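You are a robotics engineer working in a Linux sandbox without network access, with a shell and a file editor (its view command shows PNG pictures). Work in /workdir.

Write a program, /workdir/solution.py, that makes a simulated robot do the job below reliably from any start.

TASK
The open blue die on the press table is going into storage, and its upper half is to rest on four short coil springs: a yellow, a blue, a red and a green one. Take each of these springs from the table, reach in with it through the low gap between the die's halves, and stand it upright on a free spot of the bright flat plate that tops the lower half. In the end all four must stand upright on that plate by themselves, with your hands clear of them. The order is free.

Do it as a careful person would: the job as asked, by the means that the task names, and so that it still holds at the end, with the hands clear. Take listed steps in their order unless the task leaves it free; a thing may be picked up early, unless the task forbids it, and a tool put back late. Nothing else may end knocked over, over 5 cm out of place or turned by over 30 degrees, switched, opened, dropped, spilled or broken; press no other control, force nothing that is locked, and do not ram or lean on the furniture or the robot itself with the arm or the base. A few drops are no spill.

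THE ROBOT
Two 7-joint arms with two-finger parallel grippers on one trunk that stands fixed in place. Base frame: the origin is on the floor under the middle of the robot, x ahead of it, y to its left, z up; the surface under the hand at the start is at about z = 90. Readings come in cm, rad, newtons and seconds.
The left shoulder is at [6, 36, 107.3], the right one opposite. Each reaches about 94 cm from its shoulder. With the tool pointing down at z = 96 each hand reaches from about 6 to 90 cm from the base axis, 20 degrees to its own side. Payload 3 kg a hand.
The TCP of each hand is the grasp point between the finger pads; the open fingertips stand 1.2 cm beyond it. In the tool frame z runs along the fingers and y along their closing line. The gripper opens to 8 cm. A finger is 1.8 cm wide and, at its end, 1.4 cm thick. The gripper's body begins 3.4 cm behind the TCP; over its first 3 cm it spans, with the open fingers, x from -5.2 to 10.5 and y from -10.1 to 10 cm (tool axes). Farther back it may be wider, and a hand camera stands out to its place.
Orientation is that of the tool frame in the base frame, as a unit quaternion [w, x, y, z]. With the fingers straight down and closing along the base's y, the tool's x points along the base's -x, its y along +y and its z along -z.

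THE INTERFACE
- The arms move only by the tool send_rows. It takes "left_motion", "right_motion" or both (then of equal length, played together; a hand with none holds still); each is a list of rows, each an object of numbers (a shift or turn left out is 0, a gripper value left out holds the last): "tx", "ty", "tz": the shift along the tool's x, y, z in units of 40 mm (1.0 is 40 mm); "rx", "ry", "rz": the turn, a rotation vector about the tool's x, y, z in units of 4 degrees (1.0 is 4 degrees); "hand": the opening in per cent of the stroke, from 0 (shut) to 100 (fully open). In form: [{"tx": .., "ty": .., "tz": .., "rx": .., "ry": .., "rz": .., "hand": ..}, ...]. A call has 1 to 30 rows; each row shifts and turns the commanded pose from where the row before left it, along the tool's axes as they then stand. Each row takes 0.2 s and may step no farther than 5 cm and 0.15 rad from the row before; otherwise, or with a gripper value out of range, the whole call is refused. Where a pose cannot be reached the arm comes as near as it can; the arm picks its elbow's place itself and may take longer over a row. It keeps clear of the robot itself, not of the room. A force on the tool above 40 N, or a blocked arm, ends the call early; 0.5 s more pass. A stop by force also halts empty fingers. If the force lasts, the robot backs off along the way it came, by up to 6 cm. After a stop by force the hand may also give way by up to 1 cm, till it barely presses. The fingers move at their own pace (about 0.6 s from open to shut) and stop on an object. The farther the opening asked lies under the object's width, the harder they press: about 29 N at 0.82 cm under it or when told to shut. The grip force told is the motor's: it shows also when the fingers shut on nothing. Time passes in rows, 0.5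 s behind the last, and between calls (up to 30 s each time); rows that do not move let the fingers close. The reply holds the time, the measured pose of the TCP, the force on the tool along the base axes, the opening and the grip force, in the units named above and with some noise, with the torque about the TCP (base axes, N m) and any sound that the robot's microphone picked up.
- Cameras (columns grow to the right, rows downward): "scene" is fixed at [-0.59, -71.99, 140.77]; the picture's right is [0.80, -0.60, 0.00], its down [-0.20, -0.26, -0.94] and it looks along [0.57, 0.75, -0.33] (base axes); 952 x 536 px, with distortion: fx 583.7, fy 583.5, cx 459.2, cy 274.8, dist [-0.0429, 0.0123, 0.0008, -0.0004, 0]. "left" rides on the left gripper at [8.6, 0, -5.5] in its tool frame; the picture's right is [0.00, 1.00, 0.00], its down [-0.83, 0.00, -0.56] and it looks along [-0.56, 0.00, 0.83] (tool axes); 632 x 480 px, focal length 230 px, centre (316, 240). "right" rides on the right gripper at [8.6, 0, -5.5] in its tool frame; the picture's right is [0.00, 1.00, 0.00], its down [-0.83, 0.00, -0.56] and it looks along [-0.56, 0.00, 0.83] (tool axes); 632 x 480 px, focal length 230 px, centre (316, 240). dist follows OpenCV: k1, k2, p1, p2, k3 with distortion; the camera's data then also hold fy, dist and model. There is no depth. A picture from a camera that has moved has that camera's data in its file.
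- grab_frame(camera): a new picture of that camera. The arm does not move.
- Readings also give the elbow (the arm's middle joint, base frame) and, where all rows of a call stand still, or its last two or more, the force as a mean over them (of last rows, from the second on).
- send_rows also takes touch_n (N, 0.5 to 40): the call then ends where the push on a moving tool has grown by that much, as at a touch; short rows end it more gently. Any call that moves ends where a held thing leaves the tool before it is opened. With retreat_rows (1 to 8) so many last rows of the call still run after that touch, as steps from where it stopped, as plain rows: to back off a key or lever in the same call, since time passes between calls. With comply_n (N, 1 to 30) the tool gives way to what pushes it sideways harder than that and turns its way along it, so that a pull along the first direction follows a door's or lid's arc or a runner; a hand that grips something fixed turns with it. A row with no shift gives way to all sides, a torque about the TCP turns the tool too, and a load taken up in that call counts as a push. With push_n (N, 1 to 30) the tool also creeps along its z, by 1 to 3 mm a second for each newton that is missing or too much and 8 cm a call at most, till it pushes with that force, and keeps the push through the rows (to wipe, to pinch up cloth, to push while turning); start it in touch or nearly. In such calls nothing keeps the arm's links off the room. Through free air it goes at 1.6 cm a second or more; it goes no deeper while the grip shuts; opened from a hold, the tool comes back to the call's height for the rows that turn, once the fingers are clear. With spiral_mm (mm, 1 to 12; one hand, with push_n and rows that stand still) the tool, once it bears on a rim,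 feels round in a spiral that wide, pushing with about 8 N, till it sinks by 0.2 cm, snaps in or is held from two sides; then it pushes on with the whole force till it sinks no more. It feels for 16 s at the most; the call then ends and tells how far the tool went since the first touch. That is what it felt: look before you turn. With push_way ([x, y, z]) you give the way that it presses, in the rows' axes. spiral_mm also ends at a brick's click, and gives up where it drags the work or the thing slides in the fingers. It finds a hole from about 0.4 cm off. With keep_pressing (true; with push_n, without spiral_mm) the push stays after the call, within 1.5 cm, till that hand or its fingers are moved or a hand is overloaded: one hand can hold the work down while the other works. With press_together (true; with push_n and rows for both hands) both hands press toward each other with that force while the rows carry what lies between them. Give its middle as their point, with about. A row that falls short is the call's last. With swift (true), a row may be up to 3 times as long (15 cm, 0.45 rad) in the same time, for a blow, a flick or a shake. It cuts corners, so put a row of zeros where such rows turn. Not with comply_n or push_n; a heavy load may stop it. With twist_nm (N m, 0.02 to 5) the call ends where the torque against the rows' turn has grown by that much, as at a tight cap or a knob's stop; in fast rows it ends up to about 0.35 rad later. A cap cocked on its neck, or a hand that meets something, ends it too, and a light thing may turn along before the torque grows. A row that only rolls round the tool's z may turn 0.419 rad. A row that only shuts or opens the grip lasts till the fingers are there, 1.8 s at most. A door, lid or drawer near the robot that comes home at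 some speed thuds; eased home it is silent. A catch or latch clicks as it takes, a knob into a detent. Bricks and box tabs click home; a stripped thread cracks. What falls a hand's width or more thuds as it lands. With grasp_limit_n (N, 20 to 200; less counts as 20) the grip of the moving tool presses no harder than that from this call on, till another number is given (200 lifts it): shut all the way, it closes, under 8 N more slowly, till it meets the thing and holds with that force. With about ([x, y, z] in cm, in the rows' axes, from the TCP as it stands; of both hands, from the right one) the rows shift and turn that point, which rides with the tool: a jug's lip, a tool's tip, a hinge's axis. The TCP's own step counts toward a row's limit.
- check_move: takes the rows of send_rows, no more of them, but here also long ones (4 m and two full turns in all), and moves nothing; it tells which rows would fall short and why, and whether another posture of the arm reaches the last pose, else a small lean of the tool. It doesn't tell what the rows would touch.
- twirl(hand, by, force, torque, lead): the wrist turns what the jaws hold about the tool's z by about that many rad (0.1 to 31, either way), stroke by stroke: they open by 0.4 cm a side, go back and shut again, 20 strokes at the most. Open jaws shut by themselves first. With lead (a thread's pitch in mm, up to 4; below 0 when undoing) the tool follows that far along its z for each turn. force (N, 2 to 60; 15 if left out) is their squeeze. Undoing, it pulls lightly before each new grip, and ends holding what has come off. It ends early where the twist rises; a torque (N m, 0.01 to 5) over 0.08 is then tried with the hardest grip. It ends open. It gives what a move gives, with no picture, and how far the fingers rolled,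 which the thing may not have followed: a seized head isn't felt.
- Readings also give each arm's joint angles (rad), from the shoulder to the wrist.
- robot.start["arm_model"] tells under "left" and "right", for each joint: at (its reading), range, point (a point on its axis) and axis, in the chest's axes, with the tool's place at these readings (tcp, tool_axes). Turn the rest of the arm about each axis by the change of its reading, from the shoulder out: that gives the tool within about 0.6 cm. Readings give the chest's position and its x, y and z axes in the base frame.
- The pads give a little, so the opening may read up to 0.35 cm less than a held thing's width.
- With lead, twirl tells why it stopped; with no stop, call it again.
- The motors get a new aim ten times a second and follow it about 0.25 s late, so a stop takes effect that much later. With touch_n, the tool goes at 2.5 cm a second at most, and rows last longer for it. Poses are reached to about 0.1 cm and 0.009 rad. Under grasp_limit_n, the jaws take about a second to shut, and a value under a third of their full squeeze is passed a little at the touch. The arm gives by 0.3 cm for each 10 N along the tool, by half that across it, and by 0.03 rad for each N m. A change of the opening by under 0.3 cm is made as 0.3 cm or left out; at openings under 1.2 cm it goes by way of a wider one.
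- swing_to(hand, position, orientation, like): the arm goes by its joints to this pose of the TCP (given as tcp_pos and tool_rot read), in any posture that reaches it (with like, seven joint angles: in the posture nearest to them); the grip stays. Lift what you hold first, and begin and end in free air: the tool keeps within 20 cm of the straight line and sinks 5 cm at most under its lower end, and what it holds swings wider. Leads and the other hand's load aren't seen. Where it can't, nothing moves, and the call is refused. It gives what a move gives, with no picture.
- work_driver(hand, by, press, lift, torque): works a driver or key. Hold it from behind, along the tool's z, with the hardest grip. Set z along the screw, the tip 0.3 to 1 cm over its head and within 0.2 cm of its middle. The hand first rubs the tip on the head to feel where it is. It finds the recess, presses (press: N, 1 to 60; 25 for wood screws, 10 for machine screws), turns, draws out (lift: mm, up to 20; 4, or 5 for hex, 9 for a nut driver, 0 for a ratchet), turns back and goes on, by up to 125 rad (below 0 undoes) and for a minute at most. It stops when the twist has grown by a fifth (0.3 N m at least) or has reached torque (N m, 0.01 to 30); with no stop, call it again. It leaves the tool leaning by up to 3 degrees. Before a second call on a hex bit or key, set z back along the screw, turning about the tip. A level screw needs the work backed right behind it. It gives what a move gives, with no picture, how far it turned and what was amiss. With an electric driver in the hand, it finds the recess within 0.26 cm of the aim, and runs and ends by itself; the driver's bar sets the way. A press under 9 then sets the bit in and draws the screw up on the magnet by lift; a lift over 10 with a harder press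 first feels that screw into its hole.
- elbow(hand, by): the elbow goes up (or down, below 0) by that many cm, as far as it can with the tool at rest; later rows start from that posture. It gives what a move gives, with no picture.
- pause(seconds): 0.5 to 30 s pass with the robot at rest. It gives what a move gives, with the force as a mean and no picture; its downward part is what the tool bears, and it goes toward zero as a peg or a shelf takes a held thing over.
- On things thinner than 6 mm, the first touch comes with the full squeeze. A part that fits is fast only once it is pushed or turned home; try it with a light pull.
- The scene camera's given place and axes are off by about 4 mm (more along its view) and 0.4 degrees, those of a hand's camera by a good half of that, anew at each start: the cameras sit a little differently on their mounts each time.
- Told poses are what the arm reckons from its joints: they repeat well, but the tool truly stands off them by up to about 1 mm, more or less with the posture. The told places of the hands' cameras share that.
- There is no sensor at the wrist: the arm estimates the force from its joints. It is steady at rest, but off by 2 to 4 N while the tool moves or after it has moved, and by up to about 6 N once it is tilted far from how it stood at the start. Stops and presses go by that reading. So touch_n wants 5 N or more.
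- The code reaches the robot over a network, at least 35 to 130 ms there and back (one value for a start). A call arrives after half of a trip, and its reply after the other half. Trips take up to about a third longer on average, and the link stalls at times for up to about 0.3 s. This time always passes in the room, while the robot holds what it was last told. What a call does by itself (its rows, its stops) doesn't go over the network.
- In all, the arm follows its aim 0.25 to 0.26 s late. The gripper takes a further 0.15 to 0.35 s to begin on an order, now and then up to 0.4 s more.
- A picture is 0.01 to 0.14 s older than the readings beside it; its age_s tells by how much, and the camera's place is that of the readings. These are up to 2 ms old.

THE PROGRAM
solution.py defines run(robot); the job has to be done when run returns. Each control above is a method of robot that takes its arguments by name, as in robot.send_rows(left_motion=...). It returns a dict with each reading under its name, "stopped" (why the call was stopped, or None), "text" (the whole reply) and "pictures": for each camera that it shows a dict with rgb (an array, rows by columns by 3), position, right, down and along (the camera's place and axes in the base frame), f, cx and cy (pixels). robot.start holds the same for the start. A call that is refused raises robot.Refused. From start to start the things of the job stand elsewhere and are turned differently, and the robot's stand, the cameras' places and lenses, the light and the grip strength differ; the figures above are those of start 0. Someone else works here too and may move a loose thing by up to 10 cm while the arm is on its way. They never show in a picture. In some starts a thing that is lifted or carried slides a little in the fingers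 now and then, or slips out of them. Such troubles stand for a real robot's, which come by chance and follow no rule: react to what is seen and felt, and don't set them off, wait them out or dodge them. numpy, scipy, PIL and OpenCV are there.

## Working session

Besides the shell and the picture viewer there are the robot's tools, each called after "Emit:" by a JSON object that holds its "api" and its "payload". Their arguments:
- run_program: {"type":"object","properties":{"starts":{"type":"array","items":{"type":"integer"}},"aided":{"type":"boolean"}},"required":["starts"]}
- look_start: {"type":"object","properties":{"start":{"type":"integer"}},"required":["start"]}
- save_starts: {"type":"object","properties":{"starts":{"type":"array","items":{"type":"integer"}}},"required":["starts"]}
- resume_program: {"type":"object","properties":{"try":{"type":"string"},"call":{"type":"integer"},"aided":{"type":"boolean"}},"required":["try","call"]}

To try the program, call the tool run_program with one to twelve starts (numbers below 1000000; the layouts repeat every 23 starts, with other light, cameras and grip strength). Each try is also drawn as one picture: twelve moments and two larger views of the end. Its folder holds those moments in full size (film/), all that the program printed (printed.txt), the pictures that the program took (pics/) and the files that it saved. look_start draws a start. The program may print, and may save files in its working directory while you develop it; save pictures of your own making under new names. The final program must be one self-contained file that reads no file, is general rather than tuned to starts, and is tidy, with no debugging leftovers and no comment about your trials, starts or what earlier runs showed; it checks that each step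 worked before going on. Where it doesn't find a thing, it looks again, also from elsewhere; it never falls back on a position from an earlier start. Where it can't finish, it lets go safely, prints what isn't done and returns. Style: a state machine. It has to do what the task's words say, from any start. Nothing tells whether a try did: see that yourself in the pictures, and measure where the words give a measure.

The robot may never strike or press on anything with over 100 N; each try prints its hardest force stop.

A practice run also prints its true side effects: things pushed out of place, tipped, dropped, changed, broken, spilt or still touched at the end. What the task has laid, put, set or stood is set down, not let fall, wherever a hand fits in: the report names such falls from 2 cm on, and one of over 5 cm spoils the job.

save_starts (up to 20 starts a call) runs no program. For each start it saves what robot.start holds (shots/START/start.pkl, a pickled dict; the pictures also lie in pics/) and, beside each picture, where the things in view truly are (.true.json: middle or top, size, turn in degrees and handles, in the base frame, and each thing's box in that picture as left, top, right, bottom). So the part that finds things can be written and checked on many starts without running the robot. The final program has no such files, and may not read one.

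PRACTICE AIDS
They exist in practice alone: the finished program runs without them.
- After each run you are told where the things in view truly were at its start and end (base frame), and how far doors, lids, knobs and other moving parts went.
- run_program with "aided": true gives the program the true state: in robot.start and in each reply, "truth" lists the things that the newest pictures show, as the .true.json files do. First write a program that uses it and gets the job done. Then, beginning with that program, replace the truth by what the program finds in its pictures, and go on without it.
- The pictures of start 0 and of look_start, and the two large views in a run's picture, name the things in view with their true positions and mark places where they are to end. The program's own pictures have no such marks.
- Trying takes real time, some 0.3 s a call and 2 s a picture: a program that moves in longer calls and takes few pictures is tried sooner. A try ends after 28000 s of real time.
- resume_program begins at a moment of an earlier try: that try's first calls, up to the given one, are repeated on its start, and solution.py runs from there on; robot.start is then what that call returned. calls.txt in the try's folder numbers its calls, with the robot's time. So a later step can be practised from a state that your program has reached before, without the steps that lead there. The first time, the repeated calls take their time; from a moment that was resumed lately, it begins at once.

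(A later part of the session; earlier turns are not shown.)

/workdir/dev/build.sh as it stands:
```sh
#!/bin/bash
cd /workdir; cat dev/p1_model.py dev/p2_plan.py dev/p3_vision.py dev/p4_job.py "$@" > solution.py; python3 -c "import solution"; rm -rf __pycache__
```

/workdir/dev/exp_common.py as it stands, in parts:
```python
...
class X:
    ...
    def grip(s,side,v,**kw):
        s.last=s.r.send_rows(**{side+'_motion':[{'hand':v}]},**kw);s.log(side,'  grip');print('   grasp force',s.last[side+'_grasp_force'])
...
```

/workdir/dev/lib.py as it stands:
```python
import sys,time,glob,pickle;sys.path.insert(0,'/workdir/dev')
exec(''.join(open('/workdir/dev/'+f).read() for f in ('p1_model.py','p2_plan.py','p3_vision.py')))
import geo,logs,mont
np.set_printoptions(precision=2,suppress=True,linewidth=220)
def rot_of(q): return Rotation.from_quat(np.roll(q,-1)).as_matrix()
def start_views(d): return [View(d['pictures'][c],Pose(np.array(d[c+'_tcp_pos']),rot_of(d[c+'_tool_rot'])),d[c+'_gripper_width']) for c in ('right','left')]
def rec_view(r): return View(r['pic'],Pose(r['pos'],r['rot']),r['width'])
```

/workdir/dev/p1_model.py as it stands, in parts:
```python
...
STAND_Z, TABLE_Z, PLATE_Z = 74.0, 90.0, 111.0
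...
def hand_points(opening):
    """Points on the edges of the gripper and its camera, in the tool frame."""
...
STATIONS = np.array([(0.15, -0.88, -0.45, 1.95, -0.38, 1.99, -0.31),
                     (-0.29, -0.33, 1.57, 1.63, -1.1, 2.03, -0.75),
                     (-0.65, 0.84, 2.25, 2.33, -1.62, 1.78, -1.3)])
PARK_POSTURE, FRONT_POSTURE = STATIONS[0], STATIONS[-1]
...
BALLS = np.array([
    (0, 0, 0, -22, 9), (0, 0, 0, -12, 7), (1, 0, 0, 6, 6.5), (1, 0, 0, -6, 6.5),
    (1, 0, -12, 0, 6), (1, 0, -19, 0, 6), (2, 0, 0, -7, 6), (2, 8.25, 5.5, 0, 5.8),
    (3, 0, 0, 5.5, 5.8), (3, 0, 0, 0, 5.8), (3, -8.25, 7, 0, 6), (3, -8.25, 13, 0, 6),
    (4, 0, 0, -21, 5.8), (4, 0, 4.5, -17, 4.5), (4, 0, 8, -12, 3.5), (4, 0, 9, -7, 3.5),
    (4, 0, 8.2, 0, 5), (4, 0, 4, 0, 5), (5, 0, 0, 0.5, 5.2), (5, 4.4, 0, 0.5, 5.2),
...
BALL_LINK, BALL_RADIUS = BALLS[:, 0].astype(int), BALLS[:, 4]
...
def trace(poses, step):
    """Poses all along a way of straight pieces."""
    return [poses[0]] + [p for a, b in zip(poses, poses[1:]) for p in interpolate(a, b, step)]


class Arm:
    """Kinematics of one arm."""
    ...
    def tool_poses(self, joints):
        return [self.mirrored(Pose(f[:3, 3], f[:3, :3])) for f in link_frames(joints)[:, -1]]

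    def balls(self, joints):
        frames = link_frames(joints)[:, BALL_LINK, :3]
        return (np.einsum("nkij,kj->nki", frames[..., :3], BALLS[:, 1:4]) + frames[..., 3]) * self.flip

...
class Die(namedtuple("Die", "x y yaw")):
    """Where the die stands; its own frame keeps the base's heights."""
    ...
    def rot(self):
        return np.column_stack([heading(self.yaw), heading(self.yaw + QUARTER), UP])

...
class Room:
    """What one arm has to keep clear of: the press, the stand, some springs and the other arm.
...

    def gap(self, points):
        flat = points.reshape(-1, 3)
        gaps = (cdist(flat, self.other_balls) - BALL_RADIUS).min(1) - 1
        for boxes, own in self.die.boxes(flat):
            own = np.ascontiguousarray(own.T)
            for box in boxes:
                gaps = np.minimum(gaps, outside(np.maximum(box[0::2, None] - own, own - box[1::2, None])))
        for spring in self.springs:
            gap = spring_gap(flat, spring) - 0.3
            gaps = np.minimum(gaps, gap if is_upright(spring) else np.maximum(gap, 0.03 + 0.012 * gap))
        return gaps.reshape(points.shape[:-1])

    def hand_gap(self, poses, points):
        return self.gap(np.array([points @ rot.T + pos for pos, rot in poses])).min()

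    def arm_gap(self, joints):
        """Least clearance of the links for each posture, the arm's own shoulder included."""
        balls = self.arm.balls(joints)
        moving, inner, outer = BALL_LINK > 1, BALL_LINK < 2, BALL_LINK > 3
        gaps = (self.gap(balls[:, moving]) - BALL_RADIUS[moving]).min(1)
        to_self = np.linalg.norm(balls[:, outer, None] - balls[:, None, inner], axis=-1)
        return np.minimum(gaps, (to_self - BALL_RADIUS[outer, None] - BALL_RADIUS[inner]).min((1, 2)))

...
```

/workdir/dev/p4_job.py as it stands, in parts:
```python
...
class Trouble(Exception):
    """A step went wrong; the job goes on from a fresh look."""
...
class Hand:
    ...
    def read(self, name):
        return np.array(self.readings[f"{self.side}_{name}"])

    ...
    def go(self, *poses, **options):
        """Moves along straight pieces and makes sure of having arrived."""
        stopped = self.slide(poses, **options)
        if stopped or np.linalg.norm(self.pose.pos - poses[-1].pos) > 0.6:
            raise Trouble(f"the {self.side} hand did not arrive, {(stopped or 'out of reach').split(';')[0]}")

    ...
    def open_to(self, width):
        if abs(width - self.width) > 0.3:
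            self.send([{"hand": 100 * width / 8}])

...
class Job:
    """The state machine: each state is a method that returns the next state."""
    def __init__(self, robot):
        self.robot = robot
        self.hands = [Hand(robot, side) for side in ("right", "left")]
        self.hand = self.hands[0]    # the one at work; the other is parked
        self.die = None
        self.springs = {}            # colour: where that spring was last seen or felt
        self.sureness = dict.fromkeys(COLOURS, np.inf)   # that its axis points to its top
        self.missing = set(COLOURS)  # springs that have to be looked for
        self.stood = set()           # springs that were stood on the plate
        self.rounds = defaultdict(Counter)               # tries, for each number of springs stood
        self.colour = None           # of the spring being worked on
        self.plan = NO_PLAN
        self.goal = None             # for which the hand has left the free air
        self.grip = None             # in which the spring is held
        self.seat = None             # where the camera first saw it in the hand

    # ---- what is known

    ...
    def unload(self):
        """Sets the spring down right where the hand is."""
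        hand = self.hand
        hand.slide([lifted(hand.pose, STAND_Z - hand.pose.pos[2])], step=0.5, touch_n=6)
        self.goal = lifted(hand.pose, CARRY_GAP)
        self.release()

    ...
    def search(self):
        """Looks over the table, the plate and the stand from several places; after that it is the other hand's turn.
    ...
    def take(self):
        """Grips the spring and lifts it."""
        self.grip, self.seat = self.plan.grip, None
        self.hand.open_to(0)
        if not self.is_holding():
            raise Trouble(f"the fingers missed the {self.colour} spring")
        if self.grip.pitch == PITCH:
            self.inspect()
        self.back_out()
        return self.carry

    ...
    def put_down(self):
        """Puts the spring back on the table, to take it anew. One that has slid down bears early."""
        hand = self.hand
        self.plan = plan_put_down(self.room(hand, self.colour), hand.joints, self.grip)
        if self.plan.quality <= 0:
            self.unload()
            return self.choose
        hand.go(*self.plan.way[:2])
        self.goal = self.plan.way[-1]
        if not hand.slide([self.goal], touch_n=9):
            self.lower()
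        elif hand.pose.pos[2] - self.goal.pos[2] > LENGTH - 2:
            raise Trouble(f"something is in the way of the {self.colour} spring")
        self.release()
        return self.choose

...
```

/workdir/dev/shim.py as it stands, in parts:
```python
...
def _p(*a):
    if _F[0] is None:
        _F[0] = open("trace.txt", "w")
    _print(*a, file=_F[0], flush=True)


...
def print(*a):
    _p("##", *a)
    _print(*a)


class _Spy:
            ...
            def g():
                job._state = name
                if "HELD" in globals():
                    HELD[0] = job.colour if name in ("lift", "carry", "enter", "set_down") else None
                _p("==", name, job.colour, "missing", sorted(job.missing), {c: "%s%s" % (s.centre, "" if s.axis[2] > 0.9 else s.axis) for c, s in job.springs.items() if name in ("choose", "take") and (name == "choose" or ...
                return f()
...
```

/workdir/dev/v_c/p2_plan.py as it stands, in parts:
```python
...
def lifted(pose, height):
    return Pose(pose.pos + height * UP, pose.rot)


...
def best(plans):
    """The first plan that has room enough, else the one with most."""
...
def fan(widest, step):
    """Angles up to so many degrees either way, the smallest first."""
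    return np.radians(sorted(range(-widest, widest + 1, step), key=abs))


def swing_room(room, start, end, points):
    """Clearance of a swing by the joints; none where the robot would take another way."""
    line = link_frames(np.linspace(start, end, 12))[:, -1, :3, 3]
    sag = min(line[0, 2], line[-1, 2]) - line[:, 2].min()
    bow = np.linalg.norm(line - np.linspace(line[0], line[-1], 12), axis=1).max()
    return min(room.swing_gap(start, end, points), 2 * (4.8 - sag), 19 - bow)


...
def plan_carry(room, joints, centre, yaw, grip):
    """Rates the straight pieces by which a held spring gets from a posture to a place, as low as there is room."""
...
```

View /workdir/runs/043_start161/film.png

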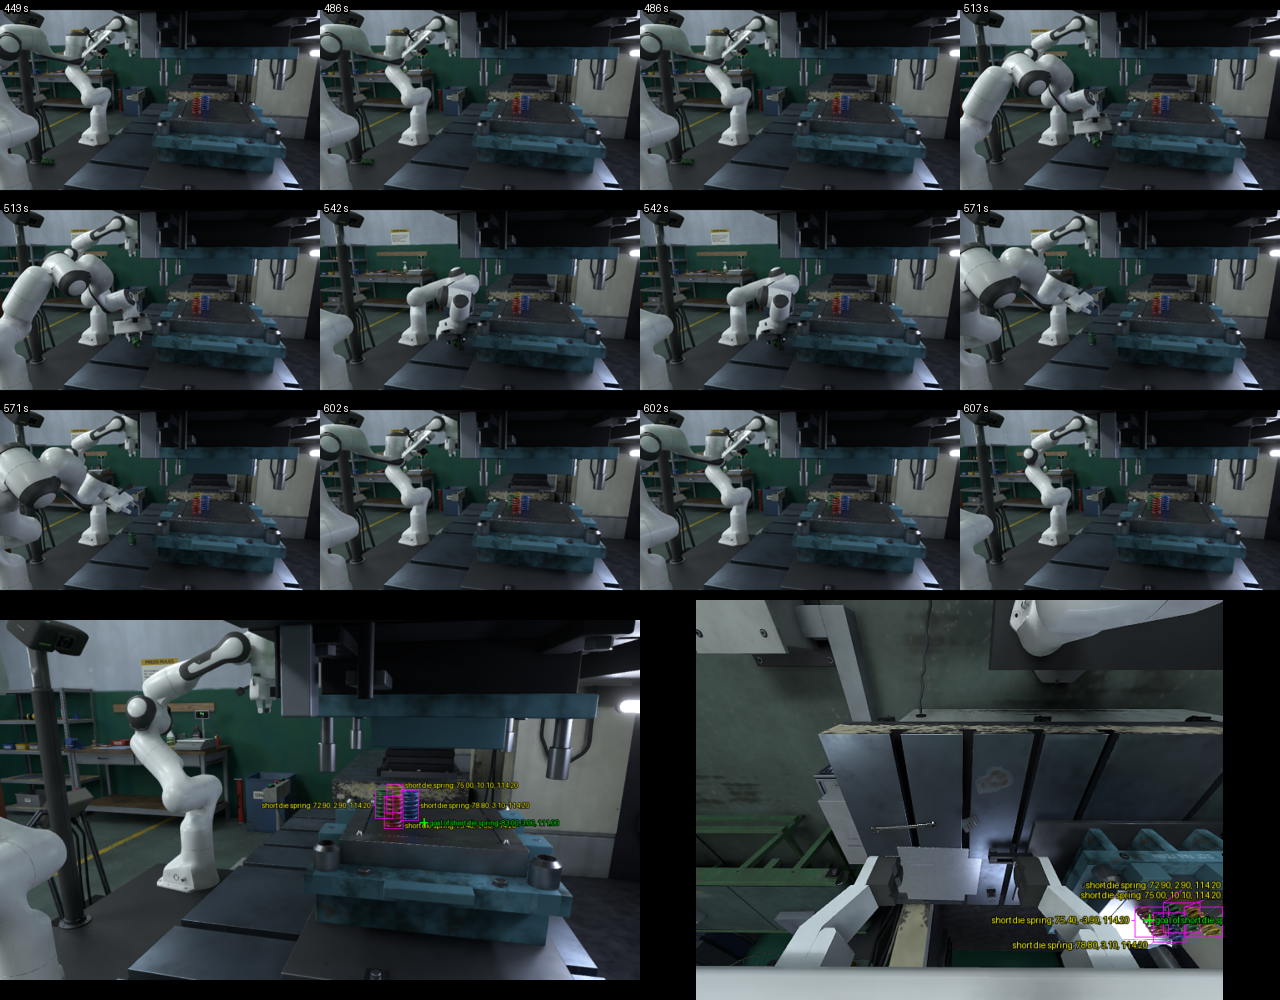

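```bash
cd /workdir; cat > /tmp/drop3.py <<'E'


_R = np.random.default_rng()
_DONE = set()
_enter0 = Job.enter


def _enter(self):
    if self.colour in _DONE:
        return _enter0(self)
    _DONE.add(self.colour)
    hand = self.hand
    room = self.room(hand, self.colour)
    for _ in range(20):
        c = np.array([_R.uniform(-8, 8), _R.uniform(-18, 18), STAND_Z + 3.2 + 3])
        plan = best(plan_carry(room, hand.joints, c, yaw, self.grip._replace(pitch=np.radians(75))) for yaw in fan(180, 30))
        if plan.quality > 0.4:
            break
    else:
        return _enter0(self)
    _p("DROP at", c)
    hand.go(*plan.way)
    self.goal = plan.way[-1]
    hand.open_to(8)
    hand.go(lifted(hand.pose, 9))
    raise Trouble("D")


Job.enter = _enter
E
dev/build.sh dev/shim.py /tmp/drop3.py
```

```text
(no output)
```

Emit:
{"api": "run_program", "payload": {"starts": [160,162,163,168], "aided": true}}

```text
start 160: the program ran to its end; ended at 503 s after 205 calls; force stops 0; side effects: none; picture: runs/044_start160/film.png
truly, at the start (base frame, cm): short die spring middle [41.5, 30.2, 93.2], turned -103.0 degrees; die nest top [83.0, 8.0, 111.0], turned -90.0 degrees; short die spring middle [42.3, -9.2, 93.2], turned -35.0 degrees; short die spring middle [41.1, 19.6, 93.2], turned 144.0 degrees; short die spring middle [43.0, 12.5, 93.2], turned -175.0 degrees
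truly, at the end (base frame, cm): short die spring middle [75.0, 1.3, 114.2], turned -127.0 degrees; die nest top [83.0, 8.0, 111.0], turned -90.0 degrees; short die spring middle [72.4, 8.2, 114.2], turned -22.0 degrees; short die spring middle [78.2, 8.4, 114.2], turned 137.0 degrees; short die spring middle [74.9, 15.1, 114.2], turned 173.0 degrees
truly, parts that move: die lifter pad slides from 0 (shut) to 52 (open) mm: -0 at the start, -0 to -0 on the way, -0 at the end
Trouble: D.
Trouble: the right hand did not arrive, out of reach.
Trouble: D.
Trouble: D.
All four springs stand on the plate.

start 162: the program ran to its end; ended at 699 s after 236 calls; force stops 0; side effects: none; picture: runs/044_start162/film.png
truly, at the start (base frame, cm): short die spring middle [43.0, 17.8, 93.2], turned -85.0 degrees; die nest top [83.0, -2.0, 111.0], turned -90.0 degrees; short die spring middle [41.5, -16.1, 93.2], turned -72.0 degrees; short die spring middle [42.2, 0.3, 93.2], turned -24.0 degrees; short die spring middle [43.0, -8.6, 93.2], turned -90.0 degrees
truly, at the end (base frame, cm): short die spring middle [74.8, 5.3, 114.2], turned -52.0 degrees; die nest top [83.0, -2.0, 111.0], turned -90.0 degrees; short die spring middle [75.1, -8.7, 114.2], turned -37.0 degrees; short die spring middle [78.4, -1.6, 114.2], turned -13.0 degrees; short die spring middle [72.4, -1.8, 114.2], turned -67.0 degrees
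truly, parts that move: die lifter pad slides from 0 (shut) to 52 (open) mm: -0 at the start, -0 to -0 on the way, -0 at the end
Trouble: D.
Trouble: D.
Trouble: D.
Trouble: D.
All four springs stand on the plate.

start 163: the program ran to its end; ended at 589 s after 233 calls; force stops 0; side effects: none; picture: runs/044_start163/film.png
truly, at the start (base frame, cm): short die spring middle [40.2, 29.3, 93.2], turned -87.0 degrees; die nest top [78.0, 3.0, 111.0], turned -90.0 degrees; short die spring middle [40.0, -25.4, 93.2], turned -150.0 degrees; short die spring middle [39.1, 12.0, 93.2], turned 121.0 degrees; short die spring middle [39.9, -10.0, 93.2], turned 103.0 degrees
truly, at the end (base frame, cm): short die spring middle [70.3, 10.3, 114.2], turned -97.0 degrees; die nest top [78.0, 3.0, 111.0], turned -90.0 degrees; short die spring middle [67.8, 3.2, 114.2], turned -67.0 degrees; short die spring middle [70.5, -3.8, 114.2], turned 98.0 degrees; short die spring middle [73.8, 3.1, 114.2], turned 113.0 degrees
truly, parts that move: die lifter pad slides from 0 (shut) to 52 (open) mm: -0 at the start, -0 to -0 on the way, -0 at the end
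Trouble: D.
Trouble: D.
Trouble: D.
Trouble: D.
All four springs stand on the plate.

start 168: the program ran to its end; ended at 778 s after 370 calls; force stops 0; side effects: spring tipped; spring is still touched; picture: runs/044_start168/film.png
truly, at the start (base frame, cm): short die spring middle [36.1, 34.2, 93.2], turned 83.0 degrees; die nest top [78.0, 8.0, 111.0], turned -90.0 degrees; short die spring middle [38.0, -19.5, 93.2], turned 48.0 degrees; short die spring middle [36.5, 14.6, 93.2], turned -97.0 degrees; short die spring middle [36.9, -3.1, 93.2], turned -129.0 degrees
truly, at the end (base frame, cm): short die spring middle [70.1, 15.3, 114.2], turned 38.0 degrees; die nest top [78.0, 8.0, 111.0], turned -90.0 degrees; short die spring middle [70.0, 1.3, 114.2], turned 103.0 degrees; short die spring middle [73.5, 8.3, 114.2], turned -102.0 degrees; short die spring middle [-8.7, 14.6, 75.8], turned 80.0 degrees
truly, parts that move: die lifter pad slides from 0 (shut) to 52 (open) mm: -0 at the start, -0 to -0 on the way, -0 at the end
: the right hand did not arrive, out of reach.
Trouble: the right hand did not arrive, out of reach.
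Trouble: the right hand did not arrive, out of reach.
Trouble: the right hand did not arrive, out of reach.
Trouble: the right hand did not arrive, out of reach.
Trouble: the right hand did not arrive, out of reach.
Trouble: the right hand did not arrive, out of reach.
Trouble: the right hand did not arrive, out of reach.
Trouble: the right hand did not arrive, out of reach.
Trouble: the right hand did not arrive, out of reach.
Trouble: the right hand did not arrive, out of reach.
Trouble: the right hand did not arrive, out of reach.
Trouble: the right hand did not arrive, out of reach.
Trouble: the right hand did not arrive, out of reach.
Trouble: the right hand did not arrive, out of reach.
Trouble: the right hand did not arrive, out of reach.
Trouble: the right hand did not arrive, out of reach.
Trouble: the right hand did not arrive, out of reach.
Trouble: the right hand did not arrive, out of reach.
Trouble: the right hand did not arrive, out of reach.
Trouble: the right hand did not arrive, out of reach.
Trouble: the right hand did not arrive, out of reach.
Trouble: the right hand did not arrive, out of reach.
Trouble: the right hand did not arrive, out of reach.
Trouble: the right hand did not arrive, out of reach.
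Trouble: the right hand did not arrive, out of reach.
Trouble: the right hand did not arrive, out of reach.
Trouble: the right hand did not arrive, out of reach.
Trouble: the right hand did not arrive, out of reach.
Trouble: the right hand did not arrive, out of reach.
Trouble: the right hand did not arrive, out of reach.
Trouble: the right hand did not arrive, out of reach.
Trouble: the right hand did not arrive, out of reach.
Trouble: the right hand did not arrive, out of reach.
Trouble: the right hand did not arrive, out of reach.
Trouble: the right hand did not arrive, out of reach.
Trouble: the right hand did not arrive, out of reach.
Trouble: the right hand did not arrive, out of reach.
Trouble: the right hand did not arrive, out of reach.
Trouble: the right hand did not arrive, out of reach.
Trouble: the right hand did not arrive, out of reach.
Trouble: the right hand did not arrive, out of reach.
Trouble: the right hand did not arrive, out of reach.
Trouble: the right hand did not arrive, out of reach.
Trouble: the right hand did not arrive, out of reach.
Trouble: the right hand did not arrive, out of reach.
Not on the plate: red.
```

```bash
cd /workdir; f=runs/044_start168/trace.txt; n=$(grep -n "out of reach" $f | head -1 | cut -d: -f1); sed -n "$((n-14)),$((n+40))p" $f | cut -c1-250; echo ......; f=runs/044_start160/trace.txt; n=$(grep -n "out of reach" $f | head -1 | cut -d: -f1); sed -n "$((n-8)),$((n+10))p" $f | cut -c1-250
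```

```text
   203 look right | [ 70.1  15.3 114.2] t0 | [ 70.    1.3 114.2] t0 | [ 73.5   8.3 114.2] t0 | [-8.3 14.8 75.8] t90
== choose yellow missing [] {'yellow': '[ 69.98  15.25 114.2 ]', 'blue': '[ 73.48   8.25 114.2 ]', 'red': '[-8.39 14.22 75.85][-0.86  0.51  0.  ]', 'green': '[ 69.98   1.25 114.2 ]'}
== approach red missing [] {}
   204 swing_to  r t=601.3 [ 35.07   3.89 121.88] yaw 0 pitch 30.1 q [-0.67  0.82  2.26  2.33 -1.61  1.76 -1.29] w 5.98 F [-0.9  3.2 -1.1]   
   205 swing_to  r t=605.2 [-6.03 12.92 92.2 ] yaw 165 pitch 34.8 q [0.21 0.7  1.42 2.52 0.78 0.35 1.05] w 5.98 F [-1.1  0.9  4.3]   
   206 send_rows r t=606.2 [-6.03 12.91 92.21] yaw 164 pitch 34.8 q [0.21 0.7  1.42 2.52 0.78 0.35 1.05] w 6.98 F [-0.8  1.1  4.1]   
   207 send_rows r t=607.6 [-6.03 12.99 84.63] yaw 164 pitch 35.0 q [0.38 0.88 1.21 2.47 0.75 0.23 0.91] w 6.98 F [0.1 1.  3. ]   
   208 look right | [ 70.1  15.3 114.2] t0 | [ 70.    1.3 114.2] t0 | [ 73.5   8.3 114.2] t0 | [-8.3 14.8 75.8] t90
   209 send_rows r t=612.1 [-5.84 13.94 76.2 ] yaw 168 pitch 35.1 q [0.55 1.04 0.99 2.33 0.65 0.24 0.82] w 6.98 F [-0.1  0.2  3.9]   
== take red missing [] {'red': '[-8.34 14.97 75.85][-0.9   0.44  0.  ]'}
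   210 send_rows r t=613.7 [-5.83 13.94 76.23] yaw 168 pitch 35.3 q [0.55 1.04 0.99 2.33 0.66 0.24 0.82] w 3.59 F [0.1 1.7 2.5]   
   211 send_rows r t=614.7 [-5.93 13.83 79.21] yaw 169 pitch 35.0 q [0.51 0.96 1.04 2.37 0.67 0.28 0.85] w 3.59 F [ 1.5  0.3 -1.5]   
== carry red missing [] {}
== put_down red missing [] {}
   212 send_rows r t=618.0 [-5.76 13.9  98.08] yaw 169 pitch 35.0 q [0.08 0.55 1.55 2.46 0.75 0.58 1.14] w 3.59 F [-0.7  0.6 -0.4]   right hand out of reach, approached as far as the arm can: row 11 (row 11: the arm would meet the other arm; short by
   213 send_rows r t=618.8 [-5.76 13.99 98.06] yaw 169 pitch 35.0 q [0.08 0.55 1.55 2.45 0.75 0.58 1.14] w 3.59 F [-0.6  0.7  0.1]   right hand out of reach, approached as far as the arm can: row 1 (row 1: the arm would meet the other arm; short by 1
## Trouble: the right hand did not arrive, out of reach.
== recover red missing [] {}
   214 send_rows r t=619.6 [-5.74 13.99 98.05] yaw 169 pitch 35.0 q [0.08 0.55 1.55 2.45 0.75 0.58 1.14] w 3.59 F [-0.8  0.7  0.1]   
== put_down red missing [] {}
   215 send_rows r t=620.6 [-5.74 13.99 98.05] yaw 169 pitch 35.0 q [0.08 0.55 1.55 2.45 0.75 0.58 1.14] w 3.59 F [-0.9  0.5  0.2]   right hand out of reach, approached as far as the arm can: row 1 (row 1: the arm would meet the other arm; short by 1
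## Trouble: the right hand did not arrive, out of reach.
== recover red missing [] {}
   216 send_rows r t=621.4 [-5.74 13.99 98.05] yaw 169 pitch 35.0 q [0.08 0.55 1.55 2.45 0.75 0.58 1.14] w 3.59 F [-0.9  0.7  0.3]   
== put_down red missing [] {}
   217 send_rows r t=622.4 [-5.74 13.99 98.05] yaw 169 pitch 35.0 q [0.08 0.55 1.55 2.45 0.75 0.58 1.14] w 3.59 F [-0.6  0.7  0.1]   right hand out of reach, approached as far as the arm can: row 1 (row 1: the arm would meet the other arm; short by 1
## Trouble: the right hand did not arrive, out of reach.
== recover red missing [] {}
   218 send_rows r t=623.1 [-5.74 13.99 98.05] yaw 169 pitch 35.0 q [0.08 0.55 1.55 2.45 0.75 0.58 1.14] w 3.59 F [-0.7  0.5  0.3]   
== put_down red missing [] {}
   219 send_rows r t=624.1 [-5.74 13.99 98.05] yaw 169 pitch 35.0 q [0.08 0.55 1.55 2.45 0.75 0.58 1.14] w 3.59 F [-0.9  0.6  0.2]   right hand out of reach, approached as far as the arm can: row 1 (row 1: the arm would meet the other arm; short by 1
## Trouble: the right hand did not arrive, out of reach.
== recover red missing [] {}
   220 send_rows r t=624.9 [-5.74 13.99 98.05] yaw 169 pitch 35.0 q [0.08 0.55 1.55 2.45 0.75 0.58 1.14] w 3.59 F [-0.8  0.4  0.2]   
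== put_down red missing [] {}
   221 send_rows r t=625.9 [-5.74 13.99 98.05] yaw 169 pitch 35.0 q [0.08 0.55 1.55 2.45 0.75 0.58 1.14] w 3.59 F [-0.9  0.4  0.3]   right hand out of reach, approached as far as the arm can: row 1 (row 1: the arm would meet the other arm; short by 1
## Trouble: the right hand did not arrive, out of reach.
== recover red missing [] {}
   222 send_rows r t=626.7 [-5.74 13.99 98.05] yaw 169 pitch 35.0 q [0.08 0.55 1.55 2.45 0.75 0.58 1.14] w 3.59 F [-0.7  0.6  0.1]   
== put_down red missing [] {}
   223 send_rows r t=627.7 [-5.74 13.99 98.05] yaw 169 pitch 35.0 q [0.08 0.55 1.55 2.45 0.75 0.58 1.14] w 3.59 F [-0.9  0.7  0.1]   right hand out of reach, approached as far as the arm can: row 1 (row 1: the arm would meet the other arm; short by 1
## Trouble: the right hand did not arrive, out of reach.
== recover red missing [] {}
   224 send_rows r t=628.5 [-5.74 13.99 98.05] yaw 169 pitch 35.0 q [0.08 0.55 1.55 2.45 0.75 0.58 1.14] w 3.59 F [-1.1  0.5  0.2]   
== put_down red missing [] {}
   225 send_rows r t=629.5 [-5.74 13.99 98.05] yaw 169 pitch 35.0 q [0.08 0.55 1.55 2.45 0.75 0.58 1.14] w 3.59 F [-0.9  0.4  0. ]   right hand out of reach, approached as far as the arm can: row 1 (row 1: the arm would meet the other arm; short by 1
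## Trouble: the right hand did not arrive, out of reach.
== recover red missing [] {}
   226 send_rows r t=630.2 [-5.74 13.99 98.05] yaw 169 pitch 35.0 q [0.08 0.55 1.55 2.45 0.75 0.58 1.14] w 3.59 F [-0.9  0.6  0.3]   
== put_down red missing [] {}
   227 send_rows r t=631.2 [-5.74 13.99 98.05] yaw 169 pitch 35.0 q [0.08 0.55 1.55 2.45 0.75 0.58 1.14] w 3.59 F [-0.9  0.5  0.1]   right hand out of reach, approached as far as the arm can: row 1 (row 1: the arm would meet the other arm; short by 1
## Trouble: the right hand did not arrive, out of reach.
== recover red missing [] {}
   228 send_rows r t=632.0 [-5.74 13.99 98.05] yaw 169 pitch 35.0 q [0.08 0.55 1.55 2.45 0.75 0.58 1.14] w 3.59 F [-0.7  0.4  0.2]   
== put_down red missing [] {}
......
       evidence 14.7 seat [ 0.61  0.19 -0.64]
    40 send_rows r t=87.3 [40.91 19.67 96.2 ] yaw -0 pitch 30.3 q [ 0.14  0.98  1.32  2.   -2.02  1.65 -1.02] w 3.80 F [-2.1  6.5 -5.3]   
== carry blue missing [] {}
    41 send_rows r t=89.9 [52.83 12.52 98.96] yaw -9 pitch 29.8 q [-0.07  0.93  1.33  1.96 -2.01  1.59 -1.07] w 3.80 F [-4.6  5.6 -3.7]   
    42 look right | [41.5 30.2 93.2] t0 | [42.3 -9.2 93.2] t0 | [53.  12.5 98.9] t0 IN[ 0.17  0.01 -0.06] | [ 7.2 -2.4 75.8] t90
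       evidence 11.1 seat [ 0.58  0.14 -0.66]
== enter blue missing [] {}
DROP at [-7.6  16.37 80.2 ]
    43 send_rows r t=95.7 [ 10.6   14.99 101.84] yaw 59 pitch 60.6 q [-0.14  1.04  1.83  2.46 -1.57  1.21 -2.12] w 3.80 F [-1.   1.1 -1.9]   right hand out of reach, approached as far as the arm can: row 23 (row 23: the arm would meet the other arm; 
    44 send_rows r t=96.5 [ 10.6   14.99 101.84] yaw 59 pitch 60.6 q [-0.14  1.04  1.83  2.46 -1.57  1.21 -2.12] w 3.80 F [-1.   1.2 -2.1]   right hand out of reach, approached as far as the arm can: row 1 (row 1: the arm would meet the other arm; sh
## Trouble: the right hand did not arrive, out of reach.
== recover blue missing [] {}
    45 send_rows r t=97.3 [ 10.6   14.99 101.84] yaw 59 pitch 60.6 q [-0.14  1.04  1.83  2.46 -1.57  1.21 -2.12] w 3.80 F [-0.9  1.2 -2. ]   
== put_down blue missing [] {}
    46 send_rows r t=101.7 [ 43.18  14.97 101.73] yaw 0 pitch 29.8 q [-0.1   0.85  1.46  2.12 -1.96  1.58 -1.06] w 3.80 F [-4.8  4.4 -5.6]   
    47 send_rows r t=105.4 [43.22 14.92 93.99] yaw -0 pitch 30.0 q [ 0.01  0.94  1.3   2.12 -2.05  1.58 -0.96] w 3.80 F [-3.   4.8 -5.2]   
    48 send_rows r t=108.0 [43.28 14.93 93.22] yaw -0 pitch 30.0 q [ 0.02  0.94  1.29  2.12 -2.06  1.58 -0.95] w 3.80 F [-2.7  5.3 -1.8] stopped in row 10 (right hand): TOUCH  
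    49 send_rows r t=109.2 [43.28 14.93 93.22] yaw -0 pitch 30.0 q [ 0.02  0.94  1.29  2.12 -2.06  1.58 -0.95] w 6.00 F [-2.8  5.3 -1.7]   
    50 send_rows r t=111.7 [ 43.3   14.82 110.05] yaw 0 pitch 30.1 q [-0.19  0.78  1.62  2.08 -1.84  1.58 -1.19] w 6.00 F [-3.   4.8 -3.6]   
```

```bash
cd /workdir; grep -h "out of reach, app" runs/*/trace.txt | grep -o "(row [0-9]*: [^;]*" | sed 's/(row [0-9]*: //' | sort | uniq -c; grep -h -m1 "would meet" runs/044_start168/trace.txt | cut -c150-500; cat > /tmp/m10.py <<'E'
exec(open('/workdir/dev/lib.py').read())
import re
R,L=Arm('right'),Arm('left')
ob=L.balls(PARK_POSTURE[None])[0]
def gaps(q):
    q=np.array(q)[None];p=R.tool_poses(q)[0];P=hand_points(3.6)@p.rot.T+p.pos
    d=cdist(P,ob)-BALL_RADIUS; i,j=np.unravel_index(d.argmin(),d.shape)
    e=cdist(R.balls(q)[0],ob)-BALL_RADIUS-BALL_RADIUS[:,None]; k,l=np.unravel_index(e.argmin(),e.shape)
    return d.min(),hand_points(3.6)[i],BALLS[j],e.min(),BALLS[k],BALLS[l]
for q in ([0.08,0.55,1.55,2.46,0.75,0.58,1.14],[-0.14,1.04,1.83,2.46,-1.57,1.21,-2.12],[0.21,0.7,1.42,2.52,0.78,0.35,1.05]): print(gaps(q))
out=[]
for f in glob.glob('runs/0[1-4]*/trace.txt'):
    for l in open(f):
        m=re.search(r'q \[([^\]]*)\]',l)
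        if m and 'would meet' not in l:
            q=[float(x) for x in m.group(1).split()]
            out.append(tuple(np.round(q,1)))
out=list(set(out));g=np.array([[gaps(q)[i] for i in (0,3)] for q in out])
print(len(out),np.sort(g[:,0])[:15],np.sort(g[:,1])[:15])
E
python3 /tmp/m10.py
```

```text
     79 the arm would meet the other arm
      1 the arm would meet the robot's body
f reach, approached as far as the arm can: row 11 (row 11: the arm would meet the other arm; short by 1.8 cm and 0.0 rad)
(np.float64(1.541160896276761), array([  3.1,  10.1, -10.5]), array([1. , 0. , 0. , 6. , 6.5]), np.float64(7.417648580900574), array([6. , 0. , 0. , 7. , 4.6]), array([1. , 0. , 0. , 6. , 6.5]))
(np.float64(2.6136344386424657), array([ 9.6, -2.2, -5.2]), array([1. , 0. , 0. , 6. , 6.5]), np.float64(10.614943939698456), array([6. , 4. , 4. , 8.3, 3. ]), array([1. , 0. , 0. , 6. , 6.5]))
(np.float64(4.995742225219734), array([  3.1,  10.1, -10.5]), array([1. , 0. , 0. , 6. , 6.5]), np.float64(10.340688976817765), array([6. , 0. , 0. , 7. , 4.6]), array([1. , 0. , 0. , 6. , 6.5]))
5060 [-0.33  0.28  2.02  2.69  2.84  2.93  3.01  3.07  3.26  3.47  3.75  4.31  4.58  4.66  4.96] [1.68 2.11 2.36 2.66 2.75 2.82 2.82 2.85 2.88 2.91 2.96 3.06 3.12 3.16 3.17]
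```

```bash
cd /workdir; grep -B6 -A4 "robot's body" runs/*/trace.txt | cut -c1-330; python3 - <<'E'
def sub(f,a,b):
    s=open(f).read(); assert s.count(a)==1,(f,a,s.count(a)); open(f,'w').write(s.replace(a,b))
m='dev/p1_model.py'
sub(m,'''    def gap(self, points):
        flat = points.reshape(-1, 3)
        gaps = (cdist(flat, self.other_balls) - BALL_RADIUS).min(1) - 1
''','''    def gap(self, points, berth):
        """Clearance of points that have to give the other arm a berth."""
        flat = points.reshape(-1, 3)
        gaps = (cdist(flat, self.other_balls) - BALL_RADIUS).min(1) - berth
''')
sub(m,"self.gap(np.array([points @ rot.T + pos for pos, rot in poses])).min()","self.gap(np.array([points @ rot.T + pos for pos, rot in poses]), 3.5).min()")
sub(m,"self.gap(balls[:, moving])","self.gap(balls[:, moving], 1)")
j='dev/p4_job.py'
sub(j,"""        self.seat = None             # where the camera first saw it in the hand
""","""        self.seat = None             # where the camera first saw it in the hand
        self.put_downs = 0           # begun since it was taken
""")
sub(j,"self.grip, self.seat = self.plan.grip, None","self.grip, self.seat, self.put_downs = self.plan.grip, None, 0")
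sub(j,"""        if self.plan.quality <= 0:
            self.unload()""","""        self.put_downs += 1
        if self.plan.quality <= 0 or self.put_downs > 3:
            self.unload()""")
E
grep -n "\.gap(" dev/p[1-4]_{model,plan,vision,job}.py 2>/dev/null
```

```text
runs/044_start168/trace.txt-   362 send_rows r t=751.8 [-5.74 13.99 98.05] yaw 169 pitch 35.0 q [0.08 0.55 1.55 2.45 0.75 0.58 1.14] w 3.59 F [-1.1  0.4 -0.2]   
runs/044_start168/trace.txt-== put_down red missing [] {}
runs/044_start168/trace.txt-   363 send_rows r t=752.8 [-5.74 13.99 98.05] yaw 169 pitch 35.0 q [0.08 0.55 1.55 2.45 0.75 0.58 1.14] w 3.59 F [-0.7  0.4  0. ]   right hand out of reach, approached as far as the arm can: row 1 (row 1: the arm would meet the other arm; short by 1.8 cm and 0.0 rad)
runs/044_start168/trace.txt-## Trouble: the right hand did not arrive, out of reach.
runs/044_start168/trace.txt-== finish red missing [] {}
runs/044_start168/trace.txt-   364 send_rows r t=759.4 [-5.7  14.04 83.36] yaw 169 pitch 35.0 q [0.46 0.86 1.11 2.4  0.7  0.34 0.9 ] w 3.59 F [ 0.2  3.  -0.3]   
runs/044_start168/trace.txt:   365 send_rows r t=763.3 [-5.78 14.03 76.21] yaw 169 pitch 35.0 q [0.56 1.03 0.98 2.32 0.66 0.26 0.8 ] w 3.59 F [-1.1  0.5  2.7] stopped in row 17 (right hand): TOUCH  right hand out of reach, approached as far as the arm can: row 16 (row 16: the arm would meet the robot's body; short by 0.5 cm and 
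runs/044_start168/trace.txt-   366 send_rows r t=764.5 [-5.78 14.03 76.21] yaw 169 pitch 35.0 q [0.56 1.03 0.98 2.32 0.66 0.26 0.8 ] w 6.99 F [-1.2  0.2  2.4]   
runs/044_start168/trace.txt-   367 send_rows r t=766.8 [-5.69 14.01 93.09] yaw 169 pitch 35.0 q [0.25 0.62 1.37 2.45 0.77 0.5  1.03] w 6.99 F [0.4 0.3 1.3]   
runs/044_start168/trace.txt-   368 swing_to  r t=770.9 [ 35.08   3.88 121.9 ] yaw -0 pitch 30.1 q [-0.67  0.83  2.26  2.33 -1.61  1.76 -1.3 ] w 6.99 F [-1.8  2.1 -0.8]   
runs/044_start168/trace.txt-   369 swing_to  r t=773.6 [ 28.55   4.38 139.84] yaw -45 pitch 5.9 q [-0.29 -0.37  1.54  1.63 -1.06  2.   -0.77] w 6.99 F [-2.2  3.4 -2.3]   
dev/p1_model.py:335:        return self.gap(np.array([points @ rot.T + pos for pos, rot in poses]), 3.5).min()
dev/p1_model.py:341:        gaps = (self.gap(balls[:, moving], 1) - BALL_RADIUS[moving]).min(1)
```

```bash
cd /workdir; cat > /tmp/m11.py <<'E'
exec(open('/workdir/dev/lib.py').read())
import re
R,L=Arm('right'),Arm('left')
ob=L.balls(PARK_POSTURE[None])[0]
room=Room(R,Die(78,3,0),[],ob)
P=hand_points(8)
via0=STATIONS[1].copy()
for d in (0,0.03,0.06,0.1):
  for k in (0,1,2,3):
    v=via0.copy(); v[k]+=d*(1,1,-1,1)[k]
    print(d,k,[round(swing_room(room,a,b,P),2) for a,b in ((PARK_POSTURE,v),(v,PARK_POSTURE),(v,FRONT_POSTURE),(FRONT_POSTURE,v))], round(room.arm_gap(v[None])[0],2))
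E
python3 /tmp/m11.py; grep -h "swing_to.* 139\.[0-9]* *\]" runs/04*/trace.txt | grep -o "q \[[^]]*\]" | sort | uniq -c | sort -rn | head -8
```

```text
0 0 [np.float64(2.13), np.float64(2.38), np.float64(3.59), np.float64(2.13)] 2.13
0 1 [np.float64(2.13), np.float64(2.38), np.float64(3.59), np.float64(2.13)] 2.13
0 2 [np.float64(2.13), np.float64(2.38), np.float64(3.59), np.float64(2.13)] 2.13
0 3 [np.float64(2.13), np.float64(2.38), np.float64(3.59), np.float64(2.13)] 2.13
0.03 0 [np.float64(1.79), np.float64(2.03), np.float64(3.13), np.float64(1.79)] 1.79
0.03 1 [np.float64(2.77), np.float64(3.04), np.float64(4.33), np.float64(2.77)] 2.77
0.03 2 [np.float64(2.47), np.float64(2.72), np.float64(4.0), np.float64(2.47)] 2.47
0.03 3 [np.float64(2.43), np.float64(2.67), np.float64(3.85), np.float64(2.43)] 2.43
0.06 0 [np.float64(1.44), np.float64(1.72), np.float64(2.73), np.float64(1.44)] 1.44
0.06 1 [np.float64(3.53), np.float64(3.8), np.float64(5.24), np.float64(3.53)] 3.53
0.06 2 [np.float64(2.84), np.float64(3.11), np.float64(4.44), np.float64(2.84)] 2.84
0.06 3 [np.float64(2.75), np.float64(2.98), np.float64(4.14), np.float64(2.75)] 2.75
0.1 0 [np.float64(0.76), np.float64(1.0), np.float64(2.26), np.float64(0.76)] 0.76
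0.1 1 [np.float64(4.7), np.float64(4.96), np.float64(6.53), np.float64(4.7)] 4.7
0.1 2 [np.float64(3.39), np.float64(3.66), np.float64(5.06), np.float64(3.39)] 3.39
0.1 3 [np.float64(3.21), np.float64(3.42), np.float64(4.54), np.float64(3.21)] 3.21
      4 q [-0.29 -0.37  1.54  1.63 -1.07  2.   -0.77]
      4 q [-0.29 -0.37  1.54  1.63 -1.07  2.   -0.76]
      3 q [-0.28 -0.37  1.54  1.64 -1.07  2.   -0.76]
      2 q [-0.29 -0.37  1.54  1.64 -1.07  2.   -0.76]
      2 q [-0.29 -0.37  1.54  1.63 -1.06  2.   -0.77]
      2 q [-0.28 -0.37  1.53  1.64 -1.07  2.   -0.76]
      1 q [-0.32 -0.26  1.65  1.62 -1.15  2.09 -0.73]
      1 q [-0.31 -0.26  1.64  1.62 -1.16  2.09 -0.72]
```

```bash
cd /workdir; sed -i 's/(-0.29, -0.33, 1.57, 1.63, -1.1, 2.03, -0.75)/(-0.29, -0.26, 1.57, 1.63, -1.1, 2.03, -0.75)/' dev/p1_model.py; export OMP_NUM_THREADS=1 OPENBLAS_NUM_THREADS=1; python3 /tmp/t4.py 0 12 > /tmp/pa1.txt & python3 /tmp/t4.py 12 23 > /tmp/pa2.txt; wait; cat /tmp/pa1.txt /tmp/pa2.txt > /tmp/plans_after.txt; diff <(cut -d' ' -f1,2,4- /tmp/plans_before.txt) <(cut -d' ' -f1,2,4- /tmp/plans_after.txt) && echo same; dev/build.sh dev/shim.py /tmp/drop3.py
```

```text
same
```

Emit:
{"api": "run_program", "payload": {"starts": [168,165,161,166], "aided": true}}

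```text
start 168: the program ran to its end; ended at 657 s after 219 calls; force stops 0; side effects: none; picture: runs/045_start168/film.png
truly, at the start (base frame, cm): short die spring middle [36.1, 34.2, 93.2], turned 83.0 degrees; die nest top [78.0, 8.0, 111.0], turned -90.0 degrees; short die spring middle [38.0, -19.5, 93.2], turned 48.0 degrees; short die spring middle [36.5, 14.6, 93.2], turned -97.0 degrees; short die spring middle [36.9, -3.1, 93.2], turned -129.0 degrees
truly, at the end (base frame, cm): short die spring middle [73.7, 8.3, 114.2], turned 28.0 degrees; die nest top [78.0, 8.0, 111.0], turned -90.0 degrees; short die spring middle [67.5, 8.3, 114.2], turned 118.0 degrees; short die spring middle [70.0, 15.3, 114.2], turned -102.0 degrees; short die spring middle [70.1, 1.1, 114.2], turned -128.0 degrees
truly, parts that move: die lifter pad slides from 0 (shut) to 52 (open) mm: -0 at the start, -0 to -0 on the way, -0 at the end
Trouble: D.
Trouble: D.
Trouble: D.
Trouble: D.
Trouble: the blue spring is not as it was.
All four springs stand on the plate.

start 165: the program ran to its end; ended at 585 s after 213 calls; force stops 0; side effects: none; picture: runs/045_start165/film.png
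truly, at the start (base frame, cm): short die spring middle [39.0, 8.4, 93.2], turned -109.0 degrees; die nest top [78.0, 3.0, 111.0], turned -90.0 degrees; short die spring middle [39.0, -25.1, 93.2], turned -143.0 degrees; short die spring middle [39.5, -4.9, 93.2], turned 159.0 degrees; short die spring middle [38.3, -11.1, 93.2], turned -91.0 degrees
truly, at the end (base frame, cm): short die spring middle [70.2, -3.4, 114.2], turned -122.0 degrees; die nest top [78.0, 3.0, 111.0], turned -90.0 degrees; short die spring middle [70.2, 10.6, 114.2], turned 83.0 degrees; short die spring middle [67.7, 3.6, 114.2], turned -157.0 degrees; short die spring middle [73.6, 3.5, 114.2], turned -62.0 degrees
truly, parts that move: die lifter pad slides from 0 (shut) to 52 (open) mm: -0 at the start, -0 to -0 on the way, -0 at the end
Trouble: D.
Trouble: D.
Trouble: D.
Trouble: D.
All four springs stand on the plate.

start 161: the program ran to its end; ended at 1213 s after 345 calls; force stops 0; side effects: none; picture: runs/045_start161/film.png
truly, at the start (base frame, cm): short die spring middle [43.9, 21.8, 93.2], turned 24.0 degrees; die nest top [83.0, 3.0, 111.0], turned -90.0 degrees; short die spring middle [44.3, -29.2, 93.2], turned -147.0 degrees; short die spring middle [42.7, 7.5, 93.2], turned 71.0 degrees; short die spring middle [44.3, -11.0, 93.2], turned 128.0 degrees
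truly, at the end (base frame, cm): short die spring middle [75.4, -3.9, 114.2], turned 84.0 degrees; die nest top [83.0, 3.0, 111.0], turned -90.0 degrees; short die spring middle [73.0, 3.1, 114.2], turned -68.0 degrees; short die spring middle [75.0, 10.1, 114.2], turned 173.0 degrees; short die spring middle [78.6, 3.1, 114.2], turned 168.0 degrees
truly, parts that move: die lifter pad slides from 0 (shut) to 52 (open) mm: -0 at the start, -0 to -0 on the way, -0 at the end
Trouble: the right hand did not arrive, stopped in row 13 (right hand): the held thing left the tool.
Trouble: D.
Trouble: the right hand did not arrive, stopped in row 8 (right hand): the held thing left the tool.
Trouble: the blue spring does not sit straight in the fingers.
Trouble: D.
Trouble: the right hand did not arrive, stopped in row 2 (right hand): the held thing left the tool.
Trouble: the right hand did not arrive, stopped in row 18 (right hand): the held thing left the tool.
Trouble: the yellow spring has slid in the fingers.
Trouble: the yellow spring is not as it was.
Trouble: the left hand did not arrive, stopped in row 5 (left hand): the held thing left the tool.
Trouble: the left hand did not arrive, stopped in row 2 (left hand): the held thing left the tool.
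Trouble: the left hand did not arrive, stopped in row 4 (left hand): the held thing left the tool.
Trouble: the left hand did not arrive, stopped in row 7 (left hand): the held thing left the tool.
Trouble: the right hand did not arrive, stopped in row 14 (right hand): the held thing left the tool.
Trouble: the green spring has slid in the fingers.
All four springs stand on the plate.

start 166: the program ran to its end; ended at 250 s after 91 calls; force stops 0; side effects: spring tipped; spring tipped; spring tipped; spring is still touched; spring is still touched; spring is still touched; picture: runs/045_start166/film.png
truly, at the start (base frame, cm): short die spring middle [47.0, 28.2, 93.2], turned 118.0 degrees; die nest top [88.0, -2.0, 111.0], turned -90.0 degrees; short die spring middle [45.3, -27.9, 93.2], turned -121.0 degrees; short die spring middle [46.0, 5.7, 93.2], turned 151.0 degrees; short die spring middle [46.5, -10.7, 93.2], turned -66.0 degrees; clamp nut middle [66.2, 32.2, 94.6], turned -90.0 degrees
truly, at the end (base frame, cm): short die spring middle [47.0, 28.2, 93.2], turned 118.0 degrees; die nest top [88.0, -2.0, 111.0], turned -90.0 degrees; short die spring middle [-5.4, 12.0, 75.8], turned 50.0 degrees; short die spring middle [6.3, 3.5, 75.8], turned 88.0 degrees; short die spring middle [-1.3, 6.1, 75.8], turned 153.0 degrees
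truly, parts that move: die lifter pad slides from 0 (shut) to 52 (open) mm: -0 at the start, -0 to -0 on the way, -0 at the end
as no free way.
Trouble: the right arm has no free way.
Trouble: the right arm has no free way.
Trouble: the right arm has no free way.
Trouble: the right arm has no free way.
Trouble: the right arm has no free way.
Trouble: the right arm has no free way.
Trouble: the right arm has no free way.
Trouble: the right arm has no free way.
Trouble: the right arm has no free way.
Trouble: the right arm has no free way.
Trouble: the right arm has no free way.
Trouble: the right arm has no free way.
Trouble: the right arm has no free way.
Trouble: the right arm has no free way.
Trouble: the right arm has no free way.
Trouble: the right arm has no free way.
Trouble: the right arm has no free way.
Trouble: the right arm has no free way.
Trouble: the right arm has no free way.
Trouble: the right arm has no free way.
Trouble: the right arm has no free way.
Trouble: the right arm has no free way.
Trouble: the right arm has no free way.
Trouble: the right arm has no free way.
Trouble: the right arm has no free way.
Trouble: the right arm has no free way.
Trouble: the right arm has no free way.
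Trouble: the right arm has no free way.
Trouble: the right arm has no free way.
Trouble: the right arm has no free way.
Trouble: the right arm has no free way.
Trouble: the right arm has no free way.
Trouble: the right arm has no free way.
Trouble: the right arm has no free way.
Trouble: the right arm has no free way.
Trouble: the right arm has no free way.
Trouble: the right arm has no free way.
Trouble: the right arm has no free way.
Trouble: the right arm has no free way.
Trouble: the right arm has no free way.
Trouble: the right arm has no free way.
Trouble: the right arm has no free way.
Trouble: the right arm has no free way.
Trouble: the right arm has no free way.
Trouble: the right arm has no free way.
Trouble: the right arm has no free way.
Trouble: the right arm has no free way.
Trouble: the right arm has no free way.
Trouble: the right arm has no free way.
Trouble: the right arm has no free way.
Trouble: the right arm has no free way.
Trouble: the right arm has no free way.
Trouble: the right arm has no free way.
Trouble: the right arm has no free way.
Trouble: the right arm has no free way.
Trouble: the right arm has no free way.
Trouble: the right arm has no free way.
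Trouble: the right arm has no free way.
Trouble: the right arm has no free way.
Trouble: the right arm has no free way.
Trouble: the right arm has no free way.
Not on the plate: yellow, blue, red, green.
```

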